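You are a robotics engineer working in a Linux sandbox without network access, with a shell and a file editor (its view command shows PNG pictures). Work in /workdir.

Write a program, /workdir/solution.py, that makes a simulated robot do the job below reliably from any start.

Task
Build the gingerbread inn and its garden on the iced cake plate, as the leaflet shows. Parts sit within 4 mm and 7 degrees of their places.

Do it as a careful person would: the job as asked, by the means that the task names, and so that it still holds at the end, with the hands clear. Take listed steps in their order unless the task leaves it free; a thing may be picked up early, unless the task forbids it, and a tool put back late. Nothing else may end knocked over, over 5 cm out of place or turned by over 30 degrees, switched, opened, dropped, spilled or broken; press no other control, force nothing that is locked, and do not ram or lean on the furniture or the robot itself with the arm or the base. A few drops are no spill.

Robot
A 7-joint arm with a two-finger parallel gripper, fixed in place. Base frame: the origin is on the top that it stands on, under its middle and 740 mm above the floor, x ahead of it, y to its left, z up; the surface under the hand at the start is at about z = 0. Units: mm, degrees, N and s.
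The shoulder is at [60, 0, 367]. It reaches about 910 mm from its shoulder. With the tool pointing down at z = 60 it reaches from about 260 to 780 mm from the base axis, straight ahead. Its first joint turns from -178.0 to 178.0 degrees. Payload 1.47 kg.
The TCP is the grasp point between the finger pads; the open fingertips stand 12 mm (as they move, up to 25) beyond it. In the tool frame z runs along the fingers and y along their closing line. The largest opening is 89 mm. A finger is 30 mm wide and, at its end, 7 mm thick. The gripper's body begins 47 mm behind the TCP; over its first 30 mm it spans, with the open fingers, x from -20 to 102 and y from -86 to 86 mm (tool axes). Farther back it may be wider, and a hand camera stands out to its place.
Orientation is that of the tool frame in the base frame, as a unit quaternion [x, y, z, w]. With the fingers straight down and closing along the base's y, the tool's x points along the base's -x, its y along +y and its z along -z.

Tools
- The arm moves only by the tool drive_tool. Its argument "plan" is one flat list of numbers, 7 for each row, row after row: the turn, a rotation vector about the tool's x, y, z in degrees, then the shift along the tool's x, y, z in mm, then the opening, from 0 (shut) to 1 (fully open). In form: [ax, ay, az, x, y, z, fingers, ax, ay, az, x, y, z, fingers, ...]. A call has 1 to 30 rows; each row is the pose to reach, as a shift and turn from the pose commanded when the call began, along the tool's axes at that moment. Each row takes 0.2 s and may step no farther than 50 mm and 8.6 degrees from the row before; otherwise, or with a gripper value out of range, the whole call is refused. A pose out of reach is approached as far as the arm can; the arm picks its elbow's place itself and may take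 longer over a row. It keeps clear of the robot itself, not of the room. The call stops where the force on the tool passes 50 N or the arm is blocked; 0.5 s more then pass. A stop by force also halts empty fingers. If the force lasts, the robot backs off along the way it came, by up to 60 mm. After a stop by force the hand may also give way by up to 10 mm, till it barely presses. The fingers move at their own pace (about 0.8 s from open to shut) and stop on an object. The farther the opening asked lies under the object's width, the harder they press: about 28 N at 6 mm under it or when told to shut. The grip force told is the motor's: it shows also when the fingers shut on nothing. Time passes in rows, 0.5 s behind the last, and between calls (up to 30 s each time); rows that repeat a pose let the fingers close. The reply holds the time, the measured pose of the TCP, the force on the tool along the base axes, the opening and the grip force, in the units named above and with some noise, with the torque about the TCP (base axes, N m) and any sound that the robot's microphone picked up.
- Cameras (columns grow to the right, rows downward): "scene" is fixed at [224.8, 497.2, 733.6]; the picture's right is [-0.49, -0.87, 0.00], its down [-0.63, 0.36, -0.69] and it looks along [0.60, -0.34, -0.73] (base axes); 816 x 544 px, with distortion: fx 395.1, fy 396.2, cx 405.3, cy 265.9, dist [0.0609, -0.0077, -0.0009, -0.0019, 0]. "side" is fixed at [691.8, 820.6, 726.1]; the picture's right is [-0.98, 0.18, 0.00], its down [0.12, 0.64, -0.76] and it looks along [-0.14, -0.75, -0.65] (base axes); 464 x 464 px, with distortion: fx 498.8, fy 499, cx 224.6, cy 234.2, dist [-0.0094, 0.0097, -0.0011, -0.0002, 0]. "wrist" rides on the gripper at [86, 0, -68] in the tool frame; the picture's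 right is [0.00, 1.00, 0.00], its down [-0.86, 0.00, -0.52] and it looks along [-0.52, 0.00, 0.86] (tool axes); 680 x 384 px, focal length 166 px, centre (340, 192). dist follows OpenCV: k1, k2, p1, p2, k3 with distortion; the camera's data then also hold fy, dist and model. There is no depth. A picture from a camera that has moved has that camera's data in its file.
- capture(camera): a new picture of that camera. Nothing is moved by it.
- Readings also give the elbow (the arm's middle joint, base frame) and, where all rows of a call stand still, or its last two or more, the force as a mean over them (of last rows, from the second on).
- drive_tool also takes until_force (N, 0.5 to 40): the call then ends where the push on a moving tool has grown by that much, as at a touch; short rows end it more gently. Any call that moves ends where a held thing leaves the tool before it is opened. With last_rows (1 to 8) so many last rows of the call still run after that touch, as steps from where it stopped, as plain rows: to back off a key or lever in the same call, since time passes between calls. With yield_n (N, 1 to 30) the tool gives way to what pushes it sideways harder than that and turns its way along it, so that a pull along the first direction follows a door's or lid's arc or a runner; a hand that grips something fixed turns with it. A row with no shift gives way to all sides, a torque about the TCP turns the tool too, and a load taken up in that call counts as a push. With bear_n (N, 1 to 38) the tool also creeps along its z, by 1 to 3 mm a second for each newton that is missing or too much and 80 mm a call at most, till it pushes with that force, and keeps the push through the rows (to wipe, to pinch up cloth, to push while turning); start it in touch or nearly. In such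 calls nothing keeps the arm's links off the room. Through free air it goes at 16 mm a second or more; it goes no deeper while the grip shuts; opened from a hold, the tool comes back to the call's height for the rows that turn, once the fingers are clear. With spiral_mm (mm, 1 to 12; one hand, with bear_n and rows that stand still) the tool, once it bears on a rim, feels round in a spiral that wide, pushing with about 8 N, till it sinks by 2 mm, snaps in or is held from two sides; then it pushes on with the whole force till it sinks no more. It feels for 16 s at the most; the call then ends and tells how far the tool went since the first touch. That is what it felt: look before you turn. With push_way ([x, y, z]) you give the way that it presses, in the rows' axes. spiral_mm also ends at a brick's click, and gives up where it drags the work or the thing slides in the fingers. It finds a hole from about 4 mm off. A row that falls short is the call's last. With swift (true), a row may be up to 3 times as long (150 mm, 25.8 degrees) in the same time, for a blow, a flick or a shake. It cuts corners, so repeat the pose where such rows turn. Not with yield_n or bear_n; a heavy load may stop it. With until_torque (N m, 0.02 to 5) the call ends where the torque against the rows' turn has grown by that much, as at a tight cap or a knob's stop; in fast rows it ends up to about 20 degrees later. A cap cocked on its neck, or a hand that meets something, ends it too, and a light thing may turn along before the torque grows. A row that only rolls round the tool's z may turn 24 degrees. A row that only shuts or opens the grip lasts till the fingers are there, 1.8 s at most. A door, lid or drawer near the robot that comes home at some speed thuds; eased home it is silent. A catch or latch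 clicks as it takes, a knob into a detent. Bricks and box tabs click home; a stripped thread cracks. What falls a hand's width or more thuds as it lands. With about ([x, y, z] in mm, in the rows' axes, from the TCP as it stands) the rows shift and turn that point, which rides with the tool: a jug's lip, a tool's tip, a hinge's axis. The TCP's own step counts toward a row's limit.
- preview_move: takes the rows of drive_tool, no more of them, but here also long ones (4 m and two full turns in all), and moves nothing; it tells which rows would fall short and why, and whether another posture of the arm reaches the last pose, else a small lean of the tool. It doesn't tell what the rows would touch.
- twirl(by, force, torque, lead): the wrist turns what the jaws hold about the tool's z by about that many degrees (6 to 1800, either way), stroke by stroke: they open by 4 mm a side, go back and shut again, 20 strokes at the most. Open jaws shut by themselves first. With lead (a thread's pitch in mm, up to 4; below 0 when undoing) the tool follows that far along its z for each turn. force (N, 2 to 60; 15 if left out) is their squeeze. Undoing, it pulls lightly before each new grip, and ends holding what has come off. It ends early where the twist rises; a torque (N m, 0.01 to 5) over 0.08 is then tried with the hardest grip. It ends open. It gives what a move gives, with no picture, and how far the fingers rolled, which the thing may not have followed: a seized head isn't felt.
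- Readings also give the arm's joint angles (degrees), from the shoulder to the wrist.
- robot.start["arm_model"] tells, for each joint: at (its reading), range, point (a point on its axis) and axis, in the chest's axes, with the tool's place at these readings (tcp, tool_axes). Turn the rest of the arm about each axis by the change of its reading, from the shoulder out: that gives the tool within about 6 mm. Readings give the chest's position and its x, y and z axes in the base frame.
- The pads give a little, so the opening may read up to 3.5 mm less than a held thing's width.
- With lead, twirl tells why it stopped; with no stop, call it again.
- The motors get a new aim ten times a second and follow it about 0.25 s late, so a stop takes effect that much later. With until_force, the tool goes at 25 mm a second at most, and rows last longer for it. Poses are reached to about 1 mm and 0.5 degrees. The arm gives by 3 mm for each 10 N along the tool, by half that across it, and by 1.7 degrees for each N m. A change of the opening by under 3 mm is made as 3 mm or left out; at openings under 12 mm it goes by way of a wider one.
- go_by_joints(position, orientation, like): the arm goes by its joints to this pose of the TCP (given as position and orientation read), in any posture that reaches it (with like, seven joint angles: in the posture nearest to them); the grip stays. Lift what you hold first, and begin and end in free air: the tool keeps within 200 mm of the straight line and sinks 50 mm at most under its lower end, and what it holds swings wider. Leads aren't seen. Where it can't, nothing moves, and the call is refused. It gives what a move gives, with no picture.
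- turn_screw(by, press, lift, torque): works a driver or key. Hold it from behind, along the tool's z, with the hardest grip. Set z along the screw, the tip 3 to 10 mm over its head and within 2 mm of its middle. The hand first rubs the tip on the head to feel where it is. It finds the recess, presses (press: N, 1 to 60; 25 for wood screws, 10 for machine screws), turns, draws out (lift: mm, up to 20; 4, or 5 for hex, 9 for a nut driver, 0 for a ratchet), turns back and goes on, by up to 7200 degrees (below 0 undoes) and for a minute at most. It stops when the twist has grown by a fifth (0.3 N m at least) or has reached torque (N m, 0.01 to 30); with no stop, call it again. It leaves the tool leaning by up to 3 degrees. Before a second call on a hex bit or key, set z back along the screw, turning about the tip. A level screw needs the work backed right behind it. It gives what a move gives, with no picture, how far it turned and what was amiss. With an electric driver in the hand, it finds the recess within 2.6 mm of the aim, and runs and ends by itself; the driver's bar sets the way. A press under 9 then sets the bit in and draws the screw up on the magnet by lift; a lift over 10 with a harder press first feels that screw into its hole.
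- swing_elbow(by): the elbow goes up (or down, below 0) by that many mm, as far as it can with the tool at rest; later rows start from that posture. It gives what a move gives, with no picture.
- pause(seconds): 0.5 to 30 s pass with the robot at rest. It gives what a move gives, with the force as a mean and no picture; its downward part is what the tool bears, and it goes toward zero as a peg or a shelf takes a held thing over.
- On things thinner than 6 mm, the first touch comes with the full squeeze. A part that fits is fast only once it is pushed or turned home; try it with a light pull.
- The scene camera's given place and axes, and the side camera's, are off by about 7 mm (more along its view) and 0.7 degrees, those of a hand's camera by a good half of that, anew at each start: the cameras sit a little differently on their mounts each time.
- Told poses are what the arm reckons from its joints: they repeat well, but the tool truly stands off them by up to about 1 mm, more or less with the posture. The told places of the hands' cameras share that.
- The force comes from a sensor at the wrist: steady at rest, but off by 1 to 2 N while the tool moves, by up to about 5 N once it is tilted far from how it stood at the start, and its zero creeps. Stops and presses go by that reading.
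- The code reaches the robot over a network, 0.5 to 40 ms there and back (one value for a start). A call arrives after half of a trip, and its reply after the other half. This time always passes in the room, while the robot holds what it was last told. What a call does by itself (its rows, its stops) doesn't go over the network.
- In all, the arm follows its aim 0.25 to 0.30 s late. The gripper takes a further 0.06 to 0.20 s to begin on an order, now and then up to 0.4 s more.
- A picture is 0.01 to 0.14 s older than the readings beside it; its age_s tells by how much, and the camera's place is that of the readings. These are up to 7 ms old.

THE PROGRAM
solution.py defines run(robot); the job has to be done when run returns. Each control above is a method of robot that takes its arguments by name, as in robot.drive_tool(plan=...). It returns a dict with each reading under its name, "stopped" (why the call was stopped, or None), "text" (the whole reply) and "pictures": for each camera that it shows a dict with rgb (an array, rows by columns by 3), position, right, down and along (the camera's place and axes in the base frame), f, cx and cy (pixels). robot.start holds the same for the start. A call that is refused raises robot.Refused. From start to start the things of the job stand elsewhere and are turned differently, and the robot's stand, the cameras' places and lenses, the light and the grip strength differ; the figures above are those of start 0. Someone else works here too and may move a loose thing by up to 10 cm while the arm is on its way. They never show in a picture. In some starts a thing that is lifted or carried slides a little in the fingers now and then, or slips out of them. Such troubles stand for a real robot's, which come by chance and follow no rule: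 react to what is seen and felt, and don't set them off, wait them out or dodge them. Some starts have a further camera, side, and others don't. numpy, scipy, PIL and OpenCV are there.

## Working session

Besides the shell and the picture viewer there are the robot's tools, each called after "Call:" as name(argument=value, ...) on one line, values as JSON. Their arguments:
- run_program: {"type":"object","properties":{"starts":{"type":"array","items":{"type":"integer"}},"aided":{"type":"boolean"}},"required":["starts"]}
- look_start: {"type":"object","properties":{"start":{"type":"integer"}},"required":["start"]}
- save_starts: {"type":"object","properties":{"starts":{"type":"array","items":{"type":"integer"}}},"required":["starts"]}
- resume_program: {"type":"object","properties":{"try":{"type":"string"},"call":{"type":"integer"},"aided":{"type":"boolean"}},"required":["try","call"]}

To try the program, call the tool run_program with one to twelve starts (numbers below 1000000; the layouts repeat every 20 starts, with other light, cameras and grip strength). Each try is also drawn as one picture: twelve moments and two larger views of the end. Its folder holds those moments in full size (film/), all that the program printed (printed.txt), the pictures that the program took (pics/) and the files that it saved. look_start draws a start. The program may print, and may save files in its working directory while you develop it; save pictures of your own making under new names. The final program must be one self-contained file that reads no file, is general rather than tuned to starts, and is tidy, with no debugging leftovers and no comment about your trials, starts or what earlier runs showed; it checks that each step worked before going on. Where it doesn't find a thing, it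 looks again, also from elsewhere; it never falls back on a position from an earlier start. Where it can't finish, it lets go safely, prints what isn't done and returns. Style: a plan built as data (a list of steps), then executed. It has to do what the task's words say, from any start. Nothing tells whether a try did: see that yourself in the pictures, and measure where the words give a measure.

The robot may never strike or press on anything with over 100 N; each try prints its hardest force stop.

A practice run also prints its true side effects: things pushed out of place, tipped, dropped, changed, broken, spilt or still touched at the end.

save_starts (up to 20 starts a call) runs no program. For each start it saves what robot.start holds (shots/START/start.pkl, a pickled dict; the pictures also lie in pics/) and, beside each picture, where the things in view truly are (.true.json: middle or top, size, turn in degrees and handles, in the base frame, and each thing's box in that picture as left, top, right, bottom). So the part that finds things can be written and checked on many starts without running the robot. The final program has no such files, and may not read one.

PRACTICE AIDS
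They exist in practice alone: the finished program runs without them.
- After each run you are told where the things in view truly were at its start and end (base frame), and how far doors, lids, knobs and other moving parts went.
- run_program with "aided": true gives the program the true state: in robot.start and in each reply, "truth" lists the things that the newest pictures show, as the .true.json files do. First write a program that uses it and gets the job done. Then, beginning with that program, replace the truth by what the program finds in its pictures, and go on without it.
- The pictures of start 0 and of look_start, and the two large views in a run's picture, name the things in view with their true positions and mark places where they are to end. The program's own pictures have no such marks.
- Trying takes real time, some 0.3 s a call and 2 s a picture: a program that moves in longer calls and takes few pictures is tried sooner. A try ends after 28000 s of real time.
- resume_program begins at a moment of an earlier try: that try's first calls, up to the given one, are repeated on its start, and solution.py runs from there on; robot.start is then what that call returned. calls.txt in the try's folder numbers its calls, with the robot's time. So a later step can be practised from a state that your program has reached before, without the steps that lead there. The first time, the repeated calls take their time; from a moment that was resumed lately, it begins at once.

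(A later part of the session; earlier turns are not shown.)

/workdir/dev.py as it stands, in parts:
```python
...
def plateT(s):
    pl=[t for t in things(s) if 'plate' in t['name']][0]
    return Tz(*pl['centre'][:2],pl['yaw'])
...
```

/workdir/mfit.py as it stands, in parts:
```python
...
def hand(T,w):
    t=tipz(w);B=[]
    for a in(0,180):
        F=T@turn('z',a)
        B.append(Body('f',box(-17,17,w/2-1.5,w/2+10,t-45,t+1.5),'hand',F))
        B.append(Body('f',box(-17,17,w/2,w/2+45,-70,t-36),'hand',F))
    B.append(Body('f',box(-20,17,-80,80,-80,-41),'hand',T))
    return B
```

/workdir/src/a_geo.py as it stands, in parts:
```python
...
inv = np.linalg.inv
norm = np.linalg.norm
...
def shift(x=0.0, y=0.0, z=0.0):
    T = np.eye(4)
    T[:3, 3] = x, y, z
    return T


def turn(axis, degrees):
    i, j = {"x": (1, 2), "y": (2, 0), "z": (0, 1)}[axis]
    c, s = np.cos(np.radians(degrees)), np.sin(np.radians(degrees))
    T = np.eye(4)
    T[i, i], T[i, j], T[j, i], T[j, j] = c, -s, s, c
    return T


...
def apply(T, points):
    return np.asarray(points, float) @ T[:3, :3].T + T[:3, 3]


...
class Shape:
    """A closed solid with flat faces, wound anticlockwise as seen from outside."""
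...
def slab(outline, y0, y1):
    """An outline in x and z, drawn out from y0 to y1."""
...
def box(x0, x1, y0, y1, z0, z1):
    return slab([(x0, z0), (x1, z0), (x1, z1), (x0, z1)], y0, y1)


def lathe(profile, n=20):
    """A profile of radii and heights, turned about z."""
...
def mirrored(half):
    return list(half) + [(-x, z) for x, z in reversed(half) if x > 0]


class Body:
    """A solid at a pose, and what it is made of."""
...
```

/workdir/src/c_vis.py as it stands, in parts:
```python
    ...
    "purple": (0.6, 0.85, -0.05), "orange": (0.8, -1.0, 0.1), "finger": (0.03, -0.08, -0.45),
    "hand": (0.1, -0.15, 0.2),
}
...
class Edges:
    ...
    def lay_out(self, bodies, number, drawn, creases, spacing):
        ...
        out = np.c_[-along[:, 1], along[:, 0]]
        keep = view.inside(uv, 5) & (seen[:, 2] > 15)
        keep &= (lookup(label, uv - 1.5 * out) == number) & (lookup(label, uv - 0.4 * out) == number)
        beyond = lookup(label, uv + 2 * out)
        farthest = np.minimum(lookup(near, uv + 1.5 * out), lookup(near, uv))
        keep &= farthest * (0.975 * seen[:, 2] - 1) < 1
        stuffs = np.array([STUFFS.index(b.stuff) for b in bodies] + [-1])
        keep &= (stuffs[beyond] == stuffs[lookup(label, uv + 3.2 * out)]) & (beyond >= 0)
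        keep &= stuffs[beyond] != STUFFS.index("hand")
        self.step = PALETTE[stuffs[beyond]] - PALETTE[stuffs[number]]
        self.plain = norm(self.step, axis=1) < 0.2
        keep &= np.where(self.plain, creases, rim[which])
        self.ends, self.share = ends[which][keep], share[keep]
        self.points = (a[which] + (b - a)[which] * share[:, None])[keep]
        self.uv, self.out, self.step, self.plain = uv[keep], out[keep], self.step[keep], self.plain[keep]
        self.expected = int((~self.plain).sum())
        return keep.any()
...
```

```bash
cd /workdir && cat > src/b_kit.py <<'E'


# ---------------------------------------------------------------- the kit
# The work frame lies on the table under the middle of the serving board's plate: x along the board
# from the house panels to the firs, y toward the leaflet, z up. A part's own frame has its origin
# under the middle of its foot, z up and y through its thickness.

BOARD_TOP, ICING_TOP = 14.0, 30.0
FIR_SIDE = [(30, 0), (30, 11), (18.4, 30.5), (24.5, 30.5), (13.6, 53.5), (18.7, 53.5), (10.4, 76)]
OUTLINES = {
    "wall": mirrored([(65, 0), (65, 60), (51.5, 60), (50, 57), (50, 29.5), (40, 29.5), (40, 57), (38.5, 60)]),
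    "gable": mirrored([(48.5, 0), (50, 3), (50, 30.5), (60, 30.5), (60, 3), (61.5, 0), (75, 0), (75, 48.3),
                       (88.8, 64.5), (82.2, 70), (75.2, 61.4), (0, 125)]),
    "roof": mirrored([(62.5, 0), (62.5, 96)]),
    "split fir": mirrored(FIR_SIDE + [(6.5, 76), (5, 73), (5, 37.5)]),
    "pointed fir": mirrored([(5, 38), (5, 3), (6.5, 0)] + FIR_SIDE + [(0, 92)]),
    "fence": mirrored([(40, 0), (40, 28), (32, 36), (24, 28), (16, 36), (8, 28), (0, 36)]),
    "sign": mirrored([(12, 0), (12, 11), (5.2, 21.5), (5.2, 35.5), (21, 35.5), (21, 61)]),
}
PROFILES = {
    "gumdrop": [(9, 0), (9, 11), (8.1, 15.4), (5.8, 19), (2.7, 20.9)],
    "stick": [(4.5, 0), (4.5, 60)],
    "ridge": [(5, -57), (5, 57)],
}
SHAPES = {kind: slab(outline, -4, 4) for kind, outline in OUTLINES.items()}
SHAPES.update({kind: lathe(profile) for kind, profile in PROFILES.items()})
SHAPES["ridge"] = Shape(apply(turn("y", 90), SHAPES["ridge"].points), SHAPES["ridge"].faces)
WIDTHS = dict(dict.fromkeys(OUTLINES, 8.0), gumdrop=18.0, stick=9.0, ridge=10.0)

# What the kit holds: kind, stuff, half the length of its holder on the board, and the holders' places.
CONTENTS = [
    ("wall", "biscuit", 30, [(-280, -166), (-280, -114)]),
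    ("roof", "biscuit", 30, [(-280, -62), (-280, -10)]),
    ("gable", "biscuit", 30, [(-280, 42), (-280, 94)]),
    ("split fir", "fir", 20, [(225, 42), (325, 42)]),
    ("pointed fir", "fir", 25, [(225, 94), (325, 94)]),
    ("fence", "biscuit", 30, [(235, -62), (235, -10)]),
    ("sign", "biscuit", 12, [(335, -24)]),
    ("stick", "mint", 0, [(85, -170), (140, -170)]),
    ("ridge", "mint", 0, [(285, -155)]),
    ("gumdrop", "yellow", 0, [(-135, -170)]),
    ("gumdrop", "orange", 0, [(-80, -170)]),
    ("gumdrop", "red", 0, [(-25, -170)]),
    ("gumdrop", "purple", 0, [(30, -170)]),
]

HOUSE_Y, EAVE_X, EAVE_Z, PITCH, RIDGE_Z = 35.5, 75.2, 91.4, 40.2, 158.7


def on_plate(x, y, yaw=0.0):
    return shift(x, y, ICING_TOP) @ turn("z", yaw)


def on_slope(side):
    """Where a roof lies on the gables, its foot against their lips."""
    return (shift(0, HOUSE_Y, 0) @ turn("z", 90 - 90 * side) @ shift(EAVE_X, 0, EAVE_Z)
            @ turn("y", PITCH - 90) @ shift(4, 0, 0) @ turn("z", 90))


# The leaflet's steps in their order: number, kind, stuff and the places on the plate.
LEAFLET = [
    (2, "wall", "biscuit", [on_plate(55, HOUSE_Y, 90), on_plate(-55, HOUSE_Y, 90)]),
    (3, "gable", "biscuit", [on_plate(0, HOUSE_Y + 45), on_plate(0, HOUSE_Y - 45)]),
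    (4, "roof", "biscuit", [on_slope(1), on_slope(-1)]),
    (5, "ridge", "mint", [shift(0, HOUSE_Y, RIDGE_Z) @ turn("z", 90)]),
    (6, "split fir", "fir", [on_plate(-122, 45.5, 90), on_plate(122, 45.5, 90)]),
    (7, "pointed fir", "fir", [on_plate(-122, 45.5), on_plate(122, 45.5)]),
    (8, "gumdrop", "orange", [on_plate(87.5, -57.5)]),
    (8, "gumdrop", "purple", [on_plate(35, -57.5)]),
    (8, "gumdrop", "yellow", [on_plate(-35, -57.5)]),
    (8, "gumdrop", "red", [on_plate(-87.5, -57.5)]),
    (9, "sign", "biscuit", [on_plate(128, -39.5)]),
    (10, "fence", "biscuit", [on_plate(-95, -95.5), on_plate(95, -95.5)]),
    (11, "stick", "mint", [on_plate(-28, -95.5), on_plate(28, -95.5)]),
]


def plate_solids():
    """The plate with its path and the icing rails, stops and rings that take the parts."""
    here = np.eye(4)
    solids = [Body("drum", box(-160, 160, -112, 112, BOARD_TOP, 28), "other", here),
              Body("plate", box(-159, 159, -111, 111, 28, ICING_TOP), "icing", here),
              Body("path", box(-13, 13, -111, -15.6, ICING_TOP, ICING_TOP + 0.3), "path", here)]

    def rails(T, gap, thick, high, start, end):
        shape = slab([(gap, 0), (gap + thick, 0), (gap + thick, high), (gap + 2, high), (gap, high - 2.8)], start, end)
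        solids.extend(Body("rail", shape, "icing", T @ turn("z", a)) for a in (0, 180))

    def seat(T, spans, half):
        for start, end in spans:
            rails(T @ turn("z", 90), 4.7, 5.3, 8.7, start, end)
        rails(T, half + 1.1, 4.6, 7.7, -5.7, 5.7)

    ring = lathe([(13.4, 0), (13.4, 5), (11.1, 5), (9.6, 3), (9.6, 0.1)])
    socket = lathe([(9.6, 0), (9.6, 13.2), (7.2, 13.2), (5, 9.2), (5, 0.1)])
    for _, kind, _, places in LEAFLET:
        for T in places:
            if kind in ("gumdrop", "stick"):
                solids.append(Body("rail", ring if kind == "gumdrop" else socket, "icing", T))
            spans = {"wall": [(-32.5, 32.5)], "split fir": [(12.4, 27.7), (-27.7, -12.4)],
                     "fence": [(-29.7, 29.7)], "sign": [(-9.8, 9.8)]}.get(kind)
            if spans:
                seat(T, spans, max(x for x, z in OUTLINES[kind] if z == 0))
    return solids


def board_solids():
    """The table, the board and the holders on it."""
    here = np.eye(4)
    solids = [Body("table", box(-430, 430, -235, 135, -5, 0), "wood", here),
              Body("board", box(-390, 390, -210, 119.5, 0, BOARD_TOP), "board", here)]
    for kind, _, half, places in CONTENTS:
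        for x, y in places:
            T = shift(x, y, BOARD_TOP)
            shapes = []
            if half:
                shapes = [box(-half, half, 6, 10.7, 0, 12), box(-half, half, -10.7, -6, 0, 12)]
            elif kind == "stick":
                shapes = [lathe([(9.5, 0), (9.5, 12)])]
            elif kind == "ridge":
                shapes = [box(a - 4, a + 4, b, b + 5, 0, 16) for a in (-35, 35) for b in (-10.5, 5.5)]
            solids += [Body("holder", shape, "board", T) for shape in shapes]
    return solids


class Part(Body):
    """A piece of the kit. Its pose is what is known of it; home is where the kit keeps it."""

    def __init__(self, kind, stuff, home):
        super().__init__(stuff + " gumdrop" if kind == "gumdrop" else kind, SHAPES[kind], stuff, home)
        self.kind, self.home, self.width = kind, home, WIDTHS[kind]
        self.place = None


def kit_parts():
    return [Part(kind, stuff, shift(x, y, 29.5 if kind == "ridge" else BOARD_TOP))
            for kind, stuff, _, places in CONTENTS for x, y in places]


# ---------------------------------------------------------------- the hand

OPEN = 88.9
MOUNT = shift(85.92, -0.44, -68.35) @ turn("y", -31.14) @ turn("z", 90)


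def fingertip(opening):
    """How far the fingertips stand beyond the TCP; they swing on links."""
    return np.sqrt(55.0 ** 2 - (opening / 2 - 10) ** 2) - 30.3


def hand_boxes(opening):
    """The hand as boxes in the tool frame: x, y and z limits, and the room that each should keep."""
    y, tip = opening / 2, fingertip(opening)
    finger = [(-15, 15, y, y + 6.3, tip - 40, tip, 1.0), (-10, 10, y, y + 12.4, tip - 40, tip - 12, 1.5),
              (-15, 15, y, y + 17, tip - 54, tip - 39, 3.0), (-13, 13, y, y + 32, tip - 70, tip - 52, 3.0)]
    boxes = finger + [(x0, x1, -y1, -y0, z0, z1, room) for x0, x1, y0, y1, z0, z1, room in finger]
    return np.array(boxes + [(-20, 20, -62, 62, -80, -45, 5), (-40, 40, -62, 62, -150, -77, 6),
                             (20, 104, -23, 23, -105, -52, 6), (-48, 48, -48, 48, -290, -150, 12)], float)


def hand_solids(tool, opening):
    """The hand as its own camera sees it."""
    y, tip = opening / 2, fingertip(opening)
    shapes = [("finger", box(-15, 15, y, y + 6, tip - 38, tip)), ("other", box(-10, 10, y + 3, y + 13.5, tip - 40, tip - 10.5)),
              ("other", box(-16, 17, y - 0.5, y + 45, -70, tip - 36))]
    return ([Body("hand", shape, stuff, tool @ turn("z", a)) for a in (0, 180) for stuff, shape in shapes]
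            + [Body("hand", box(-20, 17, -80, 80, -80, -41), "other", tool)])
E
sed -i 's/"hand": (0.1, -0.15, 0.2)/"other": (0.1, -0.15, 0.2)/; s/STUFFS.index("hand")/STUFFS.index("other")/' src/c_vis.py
sed -i "s/'hand',F/'other',F/g; s/'hand',T/'other',T/g" mfit.py
cat > src/d_plan.py <<'E'


# ---------------------------------------------------------------- reach, room and grips

ARM_SPAN, WRIST_BACK, WRIST_SIDE = 648.8, 246.8, 76.0
DOWN = turn("y", 180)
CLOUDS = {}


def cloud(shape):
    """Points strewn over a solid's surface."""
    if shape not in CLOUDS:
        step = 3.0 if np.ptp(shape.points, axis=0).max() < 200 else 8.0
        points = [np.linspace(shape.points[a], shape.points[b], 2 + int(norm(shape.points[a] - shape.points[b]) / step))
                  for a, b in shape.edges[:, :2]]
        for face, n in zip(shape.faces, shape.normals):
            corners = shape.points[face]
            u = np.cross(n, np.eye(3)[np.argmin(abs(n))])
            axes = np.array([u, np.cross(n, u)]) / norm(u)
            flat = (corners - corners[0]) @ axes.T / step
            low = np.floor(flat.min(0))
            if np.ptp(flat, axis=0).min() > 2.5:
                mask = np.zeros((np.ceil(flat.max(0)) - low + 1).astype(int)[::-1], np.uint8)
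                cv2.fillPoly(mask, [np.rint((flat - low) * 16).astype(np.int32)], 1, cv2.LINE_8, 4)
                inner = np.argwhere(cv2.erode(mask, np.ones((3, 3)), borderValue=0))[:, ::-1]
                points.append(corners[0] + (inner + low) * step @ axes)
        points = np.vstack(points)
        CLOUDS[shape] = points[np.unique(np.rint(points / 1.5), axis=0, return_index=True)[1]]
    return CLOUDS[shape]


def clouds(bodies):
    return np.vstack([apply(b.pose, cloud(b.shape)) for b in bodies if b.name != "table"])


def room_left(tool, opening, points):
    """By how much the hand keeps more than its due room from the points (below 0: too near)."""
    boxes = hand_boxes(opening)
    p = apply(inv(tool), points)
    p = p[(abs(p[:, 1]) < 100) & (p[:, 2] < 35) & (p[:, 2] > -310) & (p[:, 0] > -70) & (p[:, 0] < 120)]
    if not len(p):
        return 8.0
    gaps = np.maximum(boxes[:, None, 0:6:2] - p, p - boxes[:, None, 1:6:2])
    distance = norm(np.maximum(gaps, 0), axis=2) + np.minimum(gaps.max(2), 0)
    return min(8.0, (distance.min(1) - boxes[:, 6]).min())


class Reach:
    """What the arm can reach, in the work frame."""

    def __init__(self, shoulder):
        self.shoulder = np.asarray(shoulder, float)

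    def outward(self, position, axis):
        """The way from the shoulder to the wrist: its part along the tool's axis and its part across."""
        way = position - WRIST_BACK * axis - self.shoulder
        return way @ axis, way - (way @ axis) * axis

    def spare(self, tool):
        along, across = self.outward(tool[:3, 3], tool[:3, 2])
        span = np.hypot(along, norm(across) - WRIST_SIDE)
        return min(ARM_SPAN - span, norm(across) - 120, norm((tool[:3, 3] - self.shoulder)[:2]) - 150)

    def roll(self, tool):
        """The last joint's angle with the elbow up: 0 where the camera is on the far side."""
        across = self.outward(tool[:3, 3], tool[:3, 2])[1]
        return np.degrees(np.arctan2(-across @ tool[:3, 1], across @ tool[:3, 0]))

    def posed(self, position, axis, roll):
        across = self.outward(position, axis)[1]
        T = shift(*position)
        x = across / norm(across)
        T[:3, :3] = np.c_[x, np.cross(axis, x), axis]
        return T @ turn("z", roll)

    def between(self, A, B, share):
        """A pose on the straight way from A to B that never takes the last joint through its limit."""
        axis = (1 - share) * A[:3, 2] + share * B[:3, 2]
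        return self.posed((1 - share) * A[:3, 3] + share * B[:3, 3], axis / norm(axis),
                          (1 - share) * self.roll(A) + share * self.roll(B))

    def strain(self, tools):
        """A cost for poses near the arm's limits; infinite beyond them."""
        spare, roll = min(self.spare(T) for T in tools), max(abs(self.roll(T)) for T in tools)
        if spare < 4 or roll > 155:
            return np.inf
        return max(0, 30 - spare) ** 2 / 40 + max(0, roll - 115) ** 2 / 100


def silhouette(kind):
    """The part as the finger pads meet it: points 1.5 mm apart in its x and z."""
    outline = OUTLINES.get(kind) or {"gumdrop": mirrored([(9, 0), (9, 12)]), "stick": mirrored([(4.5, 0), (4.5, 60)]),
                                     "ridge": mirrored([(57, -1.5), (57, 1.5)])}[kind]
    outline = np.array(outline, np.float32)
    grid = np.array([(x, z) for x in np.arange(-89.25, 90, 1.5) for z in np.arange(-0.75, 125, 1.5)])
    return grid[[cv2.pointPolygonTest(outline, (float(x), float(z)), False) > 0 for x, z in grid]]


def grip_at(kind, x, z, lean, flip):
    """The tool in the part's frame, with the middle of the fingertips at x, z."""
    return shift(x, 0, z) @ turn("y", lean) @ turn("z", 180 * flip) @ DOWN @ shift(0, 0, -fingertip(WIDTHS[kind]))


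GRIPS = {}


def grips(kind):
    """Ways to hold a part by its faces, best first: cost and the tool in the part's frame."""
    if kind in GRIPS:
        return GRIPS[kind]
    flesh = silhouette(kind)
    middle, half, top = flesh.mean(0), flesh[:, 0].max(), flesh[:, 1].max()
    enough = {"gumdrop": 60, "stick": 150, "ridge": 80, "split fir": 330, "sign": 450}.get(kind, 480)
    xs = {"gumdrop": np.arange(-9, 10, 3), "stick": np.arange(-9, 10, 3)}.get(kind, np.arange(-60, 61, 6))
    zs = {"gumdrop": np.arange(6.5, 14, 1.0), "ridge": np.arange(-4, 4, 1.0)}.get(kind, np.arange(top - 36, top - 6, 3.0))
    found = []
    for lean in range(-60, 61, 6):
        s, c = np.sin(np.radians(lean)), np.cos(np.radians(lean))
        for x, z in itertools.product(xs[abs(xs) < half + 6], zs):
            across, depth = ((flesh - (x, z)) @ [[c, s], [-s, c]]).T
            between = abs(across) < 14.5
            touched = between & (depth > 1) & (depth < 36)
            area = touched.sum() * 2.25
            if area < 0.55 * enough or (depth[abs(across) < 22] > 44).any():
                continue
            centre = flesh[touched].mean(0)
            cost = (abs(lean) / 4 + (lean / 16) ** 2 + abs(centre[0] - middle[0]) / 4 + abs(across[touched].mean()) / 3
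                    + 25 * max(0, 1 - area / enough) + max(0, area / enough - 1.25) * 4)
            found += [(cost, grip_at(kind, x, z, lean, flip)) for flip in (0, 1)]
    GRIPS[kind] = sorted(found, key=lambda g: g[0])
    return GRIPS[kind]


def spins(kind):
    """Turns after which a part looks the same."""
    if kind in ("gumdrop", "stick"):
        return [turn("z", a) for a in range(0, 360, 15)]
    return [np.eye(4), turn("z", 180)]


def raised(T, by):
    return shift(0, 0, by) @ T


def backed(T, by):
    return T @ shift(0, 0, -by)


def let_go_at(kind, place, grip, second):
    """Where a part is when the fingers open. A roof is let go with its top a little lifted, the second one
    by the finger's thickness; the long stick is let go just over its groove."""
    if kind == "roof":
        inner = -4.0 * np.sign(place[2, 1])
        return place @ shift(0, inner, 0) @ turn("x", np.sign(inner) * (9.5 if second else 2.0)) @ shift(0, -inner, 0)
    if kind == "ridge":
        tip = fingertip(WIDTHS[kind])
        return raised(place, 2.0 - apply(grip, [(-15, 0, tip), (15, 0, tip)])[:, 2].min())
    return place


def openings(kind):
    """The fingers' opening for going over a part, and for letting go of it."""
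    return WIDTHS[kind] + 14, WIDTHS[kind] + (5 if kind == "roof" else 7)


def choose_grip(reach, kind, source, place, before, after, second=False):
    """The best grip that takes a part from source to place: (cost, tool at the pick, grip, place as turned).
    before and after are the points that the hand must keep off, at the pick and at the place."""
    wide, ajar = openings(kind)
    before = before[norm(before - source[:3, 3], axis=1) < 420]
    after = after[norm(after - place[:3, 3], axis=1) < 420]
    best = (np.inf, None, None, None)

    def cheapest(options, limit, opening, points):
        chosen = (limit, None)
        for strain, spin, tools in sorted(options, key=lambda o: o[0]):
            if strain >= chosen[0]:
                break
            room = 8.0
            for T in tools:
                room = min(room, room_left(T, opening, points))
                if room < 0:
                    break
            cost = strain + max(0, 3 - room)
            if room >= 0 and cost < chosen[0]:
                chosen = (cost, spin)
        return chosen

    for cost, grip in grips(kind):
        if cost >= best[0] - 0.5:
            break
        picks, drops = [], []
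        for spin in spins(kind):
            T = source @ spin @ grip
            tools = [T, raised(T, 25), raised(T, 70)]
            picks.append((reach.strain(tools), spin, tools))
        if not np.isfinite(min(o[0] for o in picks)):
            continue
        for spin in spins(kind):
            T = let_go_at(kind, place @ spin, grip, second) @ grip
            tools = [T, raised(T, 25), raised(T, 70), backed(T, 30)]
            drops.append((reach.strain(tools), spin, tools))
        drop_cost, drop_spin = cheapest(drops, best[0] - cost - min(o[0] for o in picks), ajar, after)
        if drop_spin is None:
            continue
        pick_cost, pick_spin = cheapest(picks, best[0] - cost - drop_cost, wide, before)
        if pick_spin is not None:
            best = (cost + pick_cost + drop_cost, source @ pick_spin @ grip, grip, place @ drop_spin)
    return best


def surroundings(base):
    """Points for where the leaflet may stand and for the robot's own stand."""
    x, z = np.meshgrid(np.arange(-330, 380, 12.0), np.arange(0, 272, 10.0))
    leaflet = np.c_[x.ravel(), 130 + 0.577 * z.ravel(), z.ravel()]
    x, y = np.meshgrid(np.arange(-120, 190, 12.0), np.arange(-150, 151, 12.0))
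    return np.vstack([leaflet, apply(base, np.c_[x.ravel(), y.ravel(), np.full(x.size, 100.0)])])
E
cat > load.py <<'E'
from dev import *
import glob as _g
for _f in sorted(_g.glob('src/*.py')): exec(compile(open(_f).read(),_f,'exec'))
E
cat > t.py <<'E'
from load import *
import time,sys
fixed=clouds(plate_solids()+board_solids());print(len(fixed))
for s in map(int,sys.argv[1:]):
    K=inv(plateT(s));reach=Reach(apply(K,[60,0,367]));env=np.vstack([fixed,surroundings(K)]);parts=kit_parts();print('== start',s,reach.shoulder)
    for no,kind,stuff,places in LEAFLET:
        mine=[p for p in parts if p.kind==kind and p.stuff==stuff];out=[]
        for order in itertools.permutations(places):
            t=time.time();row=[]
            for k,(p,pl) in enumerate(zip(mine,order)):
                pts=np.vstack([env,clouds([q for q in parts if q is not p])])
                c,T,G,pl2=choose_grip(reach,kind,p.pose,pl,pts,pts,k>0);p.pose=pl
                if T is None: row.append('NONE');continue
                U=pl2@G;tip=apply(G,[0,0,fingertip(8)])
                row.append(f'c{c:.0f} x{tip[0]:.0f} z{tip[2]:.0f} l{np.degrees(np.arcsin(-G[0,2])):.0f} sp{reach.spare(T):.0f}/{reach.spare(U):.0f} r{reach.roll(T):.0f}/{reach.roll(U):.0f}')
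            out.append(' ; '.join(row)+f' ({time.time()-t:.1f}s)')
            for p in mine:p.pose=p.home
        for p,pl in zip(mine,places):p.pose=pl
        print(f'{kind:11s}',' || '.join(out))
E
timeout 550 python3 t.py 16 4
```

```text
23210
== start 16 [343.55 400.45 367.  ]
wall        c41 x42 z35 l42 sp10/51 r-111/-30 ; c25 x36 z38 l30 sp27/272 r56/-71 (4.9s) || c68 x42 z47 l36 sp4/22 r-117/-39 ; c25 x36 z38 l30 sp27/199 r56/-65 (5.5s)
gable       c3 x0 z100 l6 sp30/274 r31/45 ; c1 x0 z100 l-0 sp30/189 r26/50 (0.4s) || c3 x0 z100 l6 sp30/207 r31/52 ; c1 x0 z100 l-0 sp30/254 r26/43 (0.0s)
roof        c10 x6 z77 l-24 sp24/139 r45/-45 ; c7 x0 z77 l12 sp23/157 r37/-13 (0.8s) || c10 x6 z77 l-24 sp24/60 r45/-21 ; c7 x0 z77 l12 sp23/101 r37/-45 (0.3s)
ridge       c2 x0 z-4 l0 sp161/220 r-96/-43 (0.3s)
split fir   c0 x0 z55 l-0 sp228/139 r72/-53 ; c0 x0 z55 l-0 sp209/268 r87/-32 (0.1s) || c0 x0 z55 l-0 sp228/268 r72/-32 ; c0 x0 z55 l-0 sp209/139 r87/-53 (0.0s)
pointed fir NONE ; NONE (30.0s) || NONE ; NONE (29.0s)
gumdrop     c5 x3 z8 l-6 sp32/202 r25/-78 (8.0s)
gumdrop     c6 x6 z7 l6 sp77/141 r102/-32 (21.6s)
gumdrop     c16 x-3 z7 l-12 sp17/80 r135/-36 (42.7s)
gumdrop     c3 x-0 z7 l-0 sp41/93 r57/17 (2.0s)
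sign        c0 x0 z43 l-0 sp275/234 r89/-116 (0.1s)
fence       c2 x0 z14 l-0 sp244/60 r77/49 ; c2 x0 z14 l-0 sp275/167 r75/63 (0.4s) || c2 x0 z14 l-0 sp244/167 r77/63 ; c2 x0 z14 l-0 sp275/60 r75/49 (0.3s)
stick       c0 x-0 z41 l-0 sp97/105 r66/23 ; c0 x-0 z41 l-0 sp118/136 r70/13 (0.2s) || c0 x-0 z41 l-0 sp97/136 r66/13 ; c0 x-0 z41 l-0 sp118/105 r70/23 (0.1s)
== start 4 [-397.95  262.46  367.  ]
wall        c0 x0 z41 l-0 sp278/217 r105/63 ; c1 x0 z41 l-0 sp245/261 r107/57 (0.1s) || c0 x0 z41 l-0 sp278/261 r105/57 ; c1 x0 z41 l-0 sp245/217 r107/63 (0.1s)
gable       c0 x0 z100 l-0 sp100/286 r-62/-25 ; c0 x0 z100 l-0 sp56/241 r-55/-34 (0.0s) || c0 x0 z100 l-0 sp100/241 r-62/-34 ; c0 x0 z100 l-0 sp56/286 r-55/-25 (0.0s)
roof        c0 x0 z77 l-0 sp195/128 r110/24 ; c1 x0 z77 l-0 sp147/73 r113/61 (0.1s) || c0 x0 z77 l-0 sp195/73 r110/61 ; c1 x0 z77 l-0 sp147/128 r113/24 (0.0s)
ridge       c22 x-0 z-4 l-36 sp27/282 r-50/82 (0.5s)
split fir   c0 x0 z55 l-0 sp63/201 r-19/52 ; c7 x-6 z46 l-12 sp24/181 r-19/74 (0.1s) || c0 x0 z55 l-0 sp63/161 r-19/67 ; c7 x-6 z46 l-12 sp24/192 r-19/62 (0.1s)
pointed fir NONE ; NONE (20.5s) || NONE ; NONE (19.5s)
gumdrop     c3 x-0 z7 l-0 sp182/140 r111/27 (2.1s)
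gumdrop     c6 x6 z7 l6 sp87/162 r-43/50 (20.9s)
gumdrop     c6 x6 z7 l6 sp194/214 r-55/45 (21.7s)
gumdrop     c3 x-0 z7 l-0 sp148/274 r101/104 (2.3s)
sign        c10 x-6 z46 l24 sp22/197 r-28/-39 (0.2s)
fence       c7 x18 z14 l-0 sp26/264 r-28/-51 ; c2 x0 z14 l-0 sp32/113 r-23/-36 (1.2s) || c8 x0 z17 l-6 sp34/135 r-29/-38 ; c2 x0 z14 l-0 sp32/252 r-23/-50 (1.4s)
stick       c0 x-0 z41 l-0 sp75/209 r108/106 ; c0 x-0 z41 l-0 sp33/168 r111/95 (0.0s) || c0 x-0 z41 l-0 sp75/168 r108/95 ; c0 x-0 z41 l-0 sp33/209 r111/106 (0.0s)
```

```bash
cd /workdir && ls -la . src runs && cat src/a_geo.py src/b_kit.py
```

```text
.:
total 107244
drwxr-xr-x  8 agent agent     4096 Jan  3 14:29 .
drwxr-xr-x 22 root  root      4096 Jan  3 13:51 ..
-rw-r--r--  1 agent agent     4389 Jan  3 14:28 P.json
-rw-r--r--  1 agent agent     2972 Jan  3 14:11 ba.py
-rw-r--r--  1 agent agent 39968313 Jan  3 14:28 cal2.pkl
-rw-r--r--  1 agent agent 19592412 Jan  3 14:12 cal_002_start3.pkl
-rw-r--r--  1 agent agent 50156244 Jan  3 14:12 cal_003_start8.pkl
-rw-r--r--  1 agent agent     2928 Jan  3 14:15 dev.py
-rw-r--r--  1 agent agent     2311 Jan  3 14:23 fitkit.py
-rw-r--r--  1 agent agent     1128 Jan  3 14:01 lay.py
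-rw-r--r--  1 agent agent      116 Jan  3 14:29 load.py
-rw-r--r--  1 agent agent     5311 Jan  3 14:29 mfit.py
drwxr-xr-x  2 agent agent     4096 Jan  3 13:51 pics
drwxr-xr-x  4 agent agent     4096 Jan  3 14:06 runs
drwxr-xr-x 21 agent agent     4096 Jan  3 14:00 shots
-rw-r--r--  1 agent agent     4441 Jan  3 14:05 solution.py
drwxr-xr-x  2 agent agent     4096 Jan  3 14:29 src
drwxr-xr-x  3 agent agent     4096 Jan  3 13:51 start0
-rw-r--r--  1 agent agent     1197 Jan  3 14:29 t.py
-rw-r--r--  1 agent agent      636 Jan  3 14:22 t2.py
drwxr-xr-x  2 agent agent     4096 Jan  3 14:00 v
-rw-r--r--  1 agent agent     2166 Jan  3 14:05 x1.py
-rw-r--r--  1 agent agent     2275 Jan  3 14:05 xbase.py

runs:
total 16
drwxr-xr-x 4 agent agent 4096 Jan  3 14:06 .
drwxr-xr-x 8 agent agent 4096 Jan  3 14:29 ..
drwxr-xr-x 4 agent agent 4096 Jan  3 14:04 002_start3
drwxr-xr-x 4 agent agent 4096 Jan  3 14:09 003_start8

src:
total 44
drwxr-xr-x 2 agent agent  4096 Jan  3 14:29 .
drwxr-xr-x 8 agent agent  4096 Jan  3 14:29 ..
-rw-r--r-- 1 agent agent  3427 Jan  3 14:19 a_geo.py
-rw-r--r-- 1 agent agent  8175 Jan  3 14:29 b_kit.py
-rw-r--r-- 1 agent agent 11841 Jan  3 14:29 c_vis.py
-rw-r--r-- 1 agent agent  9768 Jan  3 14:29 d_plan.py
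import itertools
import re

import cv2
import numpy as np
from scipy.spatial.transform import Rotation

# ---------------------------------------------------------------- poses

inv = np.linalg.inv
norm = np.linalg.norm
UP = np.array([0.0, 0.0, 1.0])


def shift(x=0.0, y=0.0, z=0.0):
    T = np.eye(4)
    T[:3, 3] = x, y, z
    return T


def turn(axis, degrees):
    i, j = {"x": (1, 2), "y": (2, 0), "z": (0, 1)}[axis]
    c, s = np.cos(np.radians(degrees)), np.sin(np.radians(degrees))
    T = np.eye(4)
    T[i, i], T[i, j], T[j, i], T[j, j] = c, -s, s, c
    return T


def from_six(v):
    """Pose from a rotation vector in degrees and a shift."""
    T = shift(*v[3:6])
    T[:3, :3] = cv2.Rodrigues(np.radians(np.asarray(v[:3], float)))[0]
    return T


def to_six(T):
    return np.r_[np.degrees(Rotation.from_matrix(T[:3, :3]).as_rotvec()), T[:3, 3]]


def apply(T, points):
    return np.asarray(points, float) @ T[:3, :3].T + T[:3, 3]


def apart(A, B):
    """Distance (mm) and angle (degrees) between two poses."""
    v = to_six(inv(A) @ B)
    return norm(v[3:]), norm(v[:3])


def blend(A, B, share):
    return A @ from_six(to_six(inv(A) @ B) * share)


def heading(v):
    return np.degrees(np.arctan2(v[1], v[0]))


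def wrap(degrees):
    return (degrees + 180.0) % 360.0 - 180.0


# ---------------------------------------------------------------- solids


class Shape:
    """A closed solid with flat faces, wound anticlockwise as seen from outside."""

    def __init__(self, points, faces):
        self.points = np.array(points, float)
        self.faces = [np.array(f) for f in faces]
        normals = [np.cross(p, np.roll(p, -1, 0)).sum(0) for p in (self.points[f] for f in self.faces)]
        self.normals = np.array([n / max(norm(n), 1e-9) for n in normals])
        self.anchors = np.array([self.points[f[0]] for f in self.faces])
        owner = {(f[i - 1], f[i]): k for k, f in enumerate(self.faces) for i in range(len(f))}
        self.edges = np.array([(a, b, k, owner[b, a]) for (a, b), k in owner.items() if a < b])
        self.creased = (self.normals[self.edges[:, 2]] * self.normals[self.edges[:, 3]]).sum(1) < 0.85


def slab(outline, y0, y1):
    """An outline in x and z, drawn out from y0 to y1."""
    o = np.array(outline, float)
    if (o[:, 0] * np.roll(o[:, 1], -1) - o[:, 1] * np.roll(o[:, 0], -1)).sum() < 0:
        o = o[::-1]
    n = len(o)
    points = [(x, y, z) for y in (y0, y1) for x, z in o]
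    sides = [(i, n + i, n + (i + 1) % n, (i + 1) % n) for i in range(n)]
    return Shape(points, [range(n), range(2 * n - 1, n - 1, -1)] + sides)


def box(x0, x1, y0, y1, z0, z1):
    return slab([(x0, z0), (x1, z0), (x1, z1), (x0, z1)], y0, y1)


def lathe(profile, n=20):
    """A profile of radii and heights, turned about z."""
    a = np.arange(n) * 2 * np.pi / n
    points = [(r * np.cos(t), r * np.sin(t), z) for r, z in profile for t in a]
    last = (len(profile) - 1) * n
    sides = [(k + i, k + (i + 1) % n, k + n + (i + 1) % n, k + n + i) for k in range(0, last, n) for i in range(n)]
    return Shape(points, [range(n - 1, -1, -1), range(last, last + n)] + sides)


def mirrored(half):
    return list(half) + [(-x, z) for x, z in reversed(half) if x > 0]


class Body:
    """A solid at a pose, and what it is made of."""

    def __init__(self, name, shape, stuff, pose):
        self.name, self.shape, self.stuff, self.pose = name, shape, stuff, pose


# ---------------------------------------------------------------- the kit
# The work frame lies on the table under the middle of the serving board's plate: x along the board
# from the house panels to the firs, y toward the leaflet, z up. A part's own frame has its origin
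# under the middle of its foot, z up and y through its thickness.

BOARD_TOP, ICING_TOP = 14.0, 30.0
FIR_SIDE = [(30, 0), (30, 11), (18.4, 30.5), (24.5, 30.5), (13.6, 53.5), (18.7, 53.5), (10.4, 76)]
OUTLINES = {
    "wall": mirrored([(65, 0), (65, 60), (51.5, 60), (50, 57), (50, 29.5), (40, 29.5), (40, 57), (38.5, 60)]),
    "gable": mirrored([(48.5, 0), (50, 3), (50, 30.5), (60, 30.5), (60, 3), (61.5, 0), (75, 0), (75, 48.3),
                       (88.8, 64.5), (82.2, 70), (75.2, 61.4), (0, 125)]),
    "roof": mirrored([(62.5, 0), (62.5, 96)]),
    "split fir": mirrored(FIR_SIDE + [(6.5, 76), (5, 73), (5, 37.5)]),
    "pointed fir": mirrored([(5, 38), (5, 3), (6.5, 0)] + FIR_SIDE + [(0, 92)]),
    "fence": mirrored([(40, 0), (40, 28), (32, 36), (24, 28), (16, 36), (8, 28), (0, 36)]),
    "sign": mirrored([(12, 0), (12, 11), (5.2, 21.5), (5.2, 35.5), (21, 35.5), (21, 61)]),
}
PROFILES = {
    "gumdrop": [(9, 0), (9, 11), (8.1, 15.4), (5.8, 19), (2.7, 20.9)],
    "stick": [(4.5, 0), (4.5, 60)],
    "ridge": [(5, -57), (5, 57)],
}
SHAPES = {kind: slab(outline, -4, 4) for kind, outline in OUTLINES.items()}
SHAPES.update({kind: lathe(profile) for kind, profile in PROFILES.items()})
SHAPES["ridge"] = Shape(apply(turn("y", 90), SHAPES["ridge"].points), SHAPES["ridge"].faces)
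WIDTHS = dict(dict.fromkeys(OUTLINES, 8.0), gumdrop=18.0, stick=9.0, ridge=10.0)

# What the kit holds: kind, stuff, half the length of its holder on the board, and the holders' places.
CONTENTS = [
    ("wall", "biscuit", 30, [(-280, -166), (-280, -114)]),
    ("roof", "biscuit", 30, [(-280, -62), (-280, -10)]),
    ("gable", "biscuit", 30, [(-280, 42), (-280, 94)]),
    ("split fir", "fir", 20, [(225, 42), (325, 42)]),
    ("pointed fir", "fir", 25, [(225, 94), (325, 94)]),
    ("fence", "biscuit", 30, [(235, -62), (235, -10)]),
    ("sign", "biscuit", 12, [(335, -24)]),
    ("stick", "mint", 0, [(85, -170), (140, -170)]),
    ("ridge", "mint", 0, [(285, -155)]),
    ("gumdrop", "yellow", 0, [(-135, -170)]),
    ("gumdrop", "orange", 0, [(-80, -170)]),
    ("gumdrop", "red", 0, [(-25, -170)]),
    ("gumdrop", "purple", 0, [(30, -170)]),
]

HOUSE_Y, EAVE_X, EAVE_Z, PITCH, RIDGE_Z = 35.5, 75.2, 91.4, 40.2, 158.7


def on_plate(x, y, yaw=0.0):
    return shift(x, y, ICING_TOP) @ turn("z", yaw)


def on_slope(side):
    """Where a roof lies on the gables, its foot against their lips."""
    return (shift(0, HOUSE_Y, 0) @ turn("z", 90 - 90 * side) @ shift(EAVE_X, 0, EAVE_Z)
            @ turn("y", PITCH - 90) @ shift(4, 0, 0) @ turn("z", 90))


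# The leaflet's steps in their order: number, kind, stuff and the places on the plate.
LEAFLET = [
    (2, "wall", "biscuit", [on_plate(55, HOUSE_Y, 90), on_plate(-55, HOUSE_Y, 90)]),
    (3, "gable", "biscuit", [on_plate(0, HOUSE_Y + 45), on_plate(0, HOUSE_Y - 45)]),
    (4, "roof", "biscuit", [on_slope(1), on_slope(-1)]),
    (5, "ridge", "mint", [shift(0, HOUSE_Y, RIDGE_Z) @ turn("z", 90)]),
    (6, "split fir", "fir", [on_plate(-122, 45.5, 90), on_plate(122, 45.5, 90)]),
    (7, "pointed fir", "fir", [on_plate(-122, 45.5), on_plate(122, 45.5)]),
    (8, "gumdrop", "orange", [on_plate(87.5, -57.5)]),
    (8, "gumdrop", "purple", [on_plate(35, -57.5)]),
    (8, "gumdrop", "yellow", [on_plate(-35, -57.5)]),
    (8, "gumdrop", "red", [on_plate(-87.5, -57.5)]),
    (9, "sign", "biscuit", [on_plate(128, -39.5)]),
    (10, "fence", "biscuit", [on_plate(-95, -95.5), on_plate(95, -95.5)]),
    (11, "stick", "mint", [on_plate(-28, -95.5), on_plate(28, -95.5)]),
]


def plate_solids():
    """The plate with its path and the icing rails, stops and rings that take the parts."""
    here = np.eye(4)
    solids = [Body("drum", box(-160, 160, -112, 112, BOARD_TOP, 28), "other", here),
              Body("plate", box(-159, 159, -111, 111, 28, ICING_TOP), "icing", here),
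              Body("path", box(-13, 13, -111, -15.6, ICING_TOP, ICING_TOP + 0.3), "path", here)]

    def rails(T, gap, thick, high, start, end):
        shape = slab([(gap, 0), (gap + thick, 0), (gap + thick, high), (gap + 2, high), (gap, high - 2.8)], start, end)
        solids.extend(Body("rail", shape, "icing", T @ turn("z", a)) for a in (0, 180))

    def seat(T, spans, half):
        for start, end in spans:
            rails(T @ turn("z", 90), 4.7, 5.3, 8.7, start, end)
        rails(T, half + 1.1, 4.6, 7.7, -5.7, 5.7)

    ring = lathe([(13.4, 0), (13.4, 5), (11.1, 5), (9.6, 3), (9.6, 0.1)])
    socket = lathe([(9.6, 0), (9.6, 13.2), (7.2, 13.2), (5, 9.2), (5, 0.1)])
    for _, kind, _, places in LEAFLET:
        for T in places:
            if kind in ("gumdrop", "stick"):
                solids.append(Body("rail", ring if kind == "gumdrop" else socket, "icing", T))
            spans = {"wall": [(-32.5, 32.5)], "split fir": [(12.4, 27.7), (-27.7, -12.4)],
                     "fence": [(-29.7, 29.7)], "sign": [(-9.8, 9.8)]}.get(kind)
            if spans:
                seat(T, spans, max(x for x, z in OUTLINES[kind] if z == 0))
    return solids


def board_solids():
    """The table, the board and the holders on it."""
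    here = np.eye(4)
    solids = [Body("table", box(-430, 430, -235, 135, -5, 0), "wood", here),
              Body("board", box(-390, 390, -210, 119.5, 0, BOARD_TOP), "board", here)]
    for kind, _, half, places in CONTENTS:
        for x, y in places:
            T = shift(x, y, BOARD_TOP)
            shapes = []
            if half:
                shapes = [box(-half, half, 6, 10.7, 0, 12), box(-half, half, -10.7, -6, 0, 12)]
            elif kind == "stick":
                shapes = [lathe([(9.5, 0), (9.5, 12)])]
            elif kind == "ridge":
                shapes = [box(a - 4, a + 4, b, b + 5, 0, 16) for a in (-35, 35) for b in (-10.5, 5.5)]
            solids += [Body("holder", shape, "board", T) for shape in shapes]
    return solids


class Part(Body):
    """A piece of the kit. Its pose is what is known of it; home is where the kit keeps it."""

    def __init__(self, kind, stuff, home):
        super().__init__(stuff + " gumdrop" if kind == "gumdrop" else kind, SHAPES[kind], stuff, home)
        self.kind, self.home, self.width = kind, home, WIDTHS[kind]
        self.place = None


def kit_parts():
    return [Part(kind, stuff, shift(x, y, 29.5 if kind == "ridge" else BOARD_TOP))
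            for kind, stuff, _, places in CONTENTS for x, y in places]


# ---------------------------------------------------------------- the hand

OPEN = 88.9
MOUNT = shift(85.92, -0.44, -68.35) @ turn("y", -31.14) @ turn("z", 90)


def fingertip(opening):
    """How far the fingertips stand beyond the TCP; they swing on links."""
    return np.sqrt(55.0 ** 2 - (opening / 2 - 10) ** 2) - 30.3


def hand_boxes(opening):
    """The hand as boxes in the tool frame: x, y and z limits, and the room that each should keep."""
    y, tip = opening / 2, fingertip(opening)
    finger = [(-15, 15, y, y + 6.3, tip - 40, tip, 1.0), (-10, 10, y, y + 12.4, tip - 40, tip - 12, 1.5),
              (-15, 15, y, y + 17, tip - 54, tip - 39, 3.0), (-13, 13, y, y + 32, tip - 70, tip - 52, 3.0)]
    boxes = finger + [(x0, x1, -y1, -y0, z0, z1, room) for x0, x1, y0, y1, z0, z1, room in finger]
    return np.array(boxes + [(-20, 20, -62, 62, -80, -45, 5), (-40, 40, -62, 62, -150, -77, 6),
                             (20, 104, -23, 23, -105, -52, 6), (-48, 48, -48, 48, -290, -150, 12)], float)


def hand_solids(tool, opening):
    """The hand as its own camera sees it."""
    y, tip = opening / 2, fingertip(opening)
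    shapes = [("finger", box(-15, 15, y, y + 6, tip - 38, tip)), ("other", box(-10, 10, y + 3, y + 13.5, tip - 40, tip - 10.5)),
              ("other", box(-16, 17, y - 0.5, y + 45, -70, tip - 36))]
    return ([Body("hand", shape, stuff, tool @ turn("z", a)) for a in (0, 180) for stuff, shape in shapes]
            + [Body("hand", box(-20, 17, -80, 80, -80, -41), "other", tool)])
```

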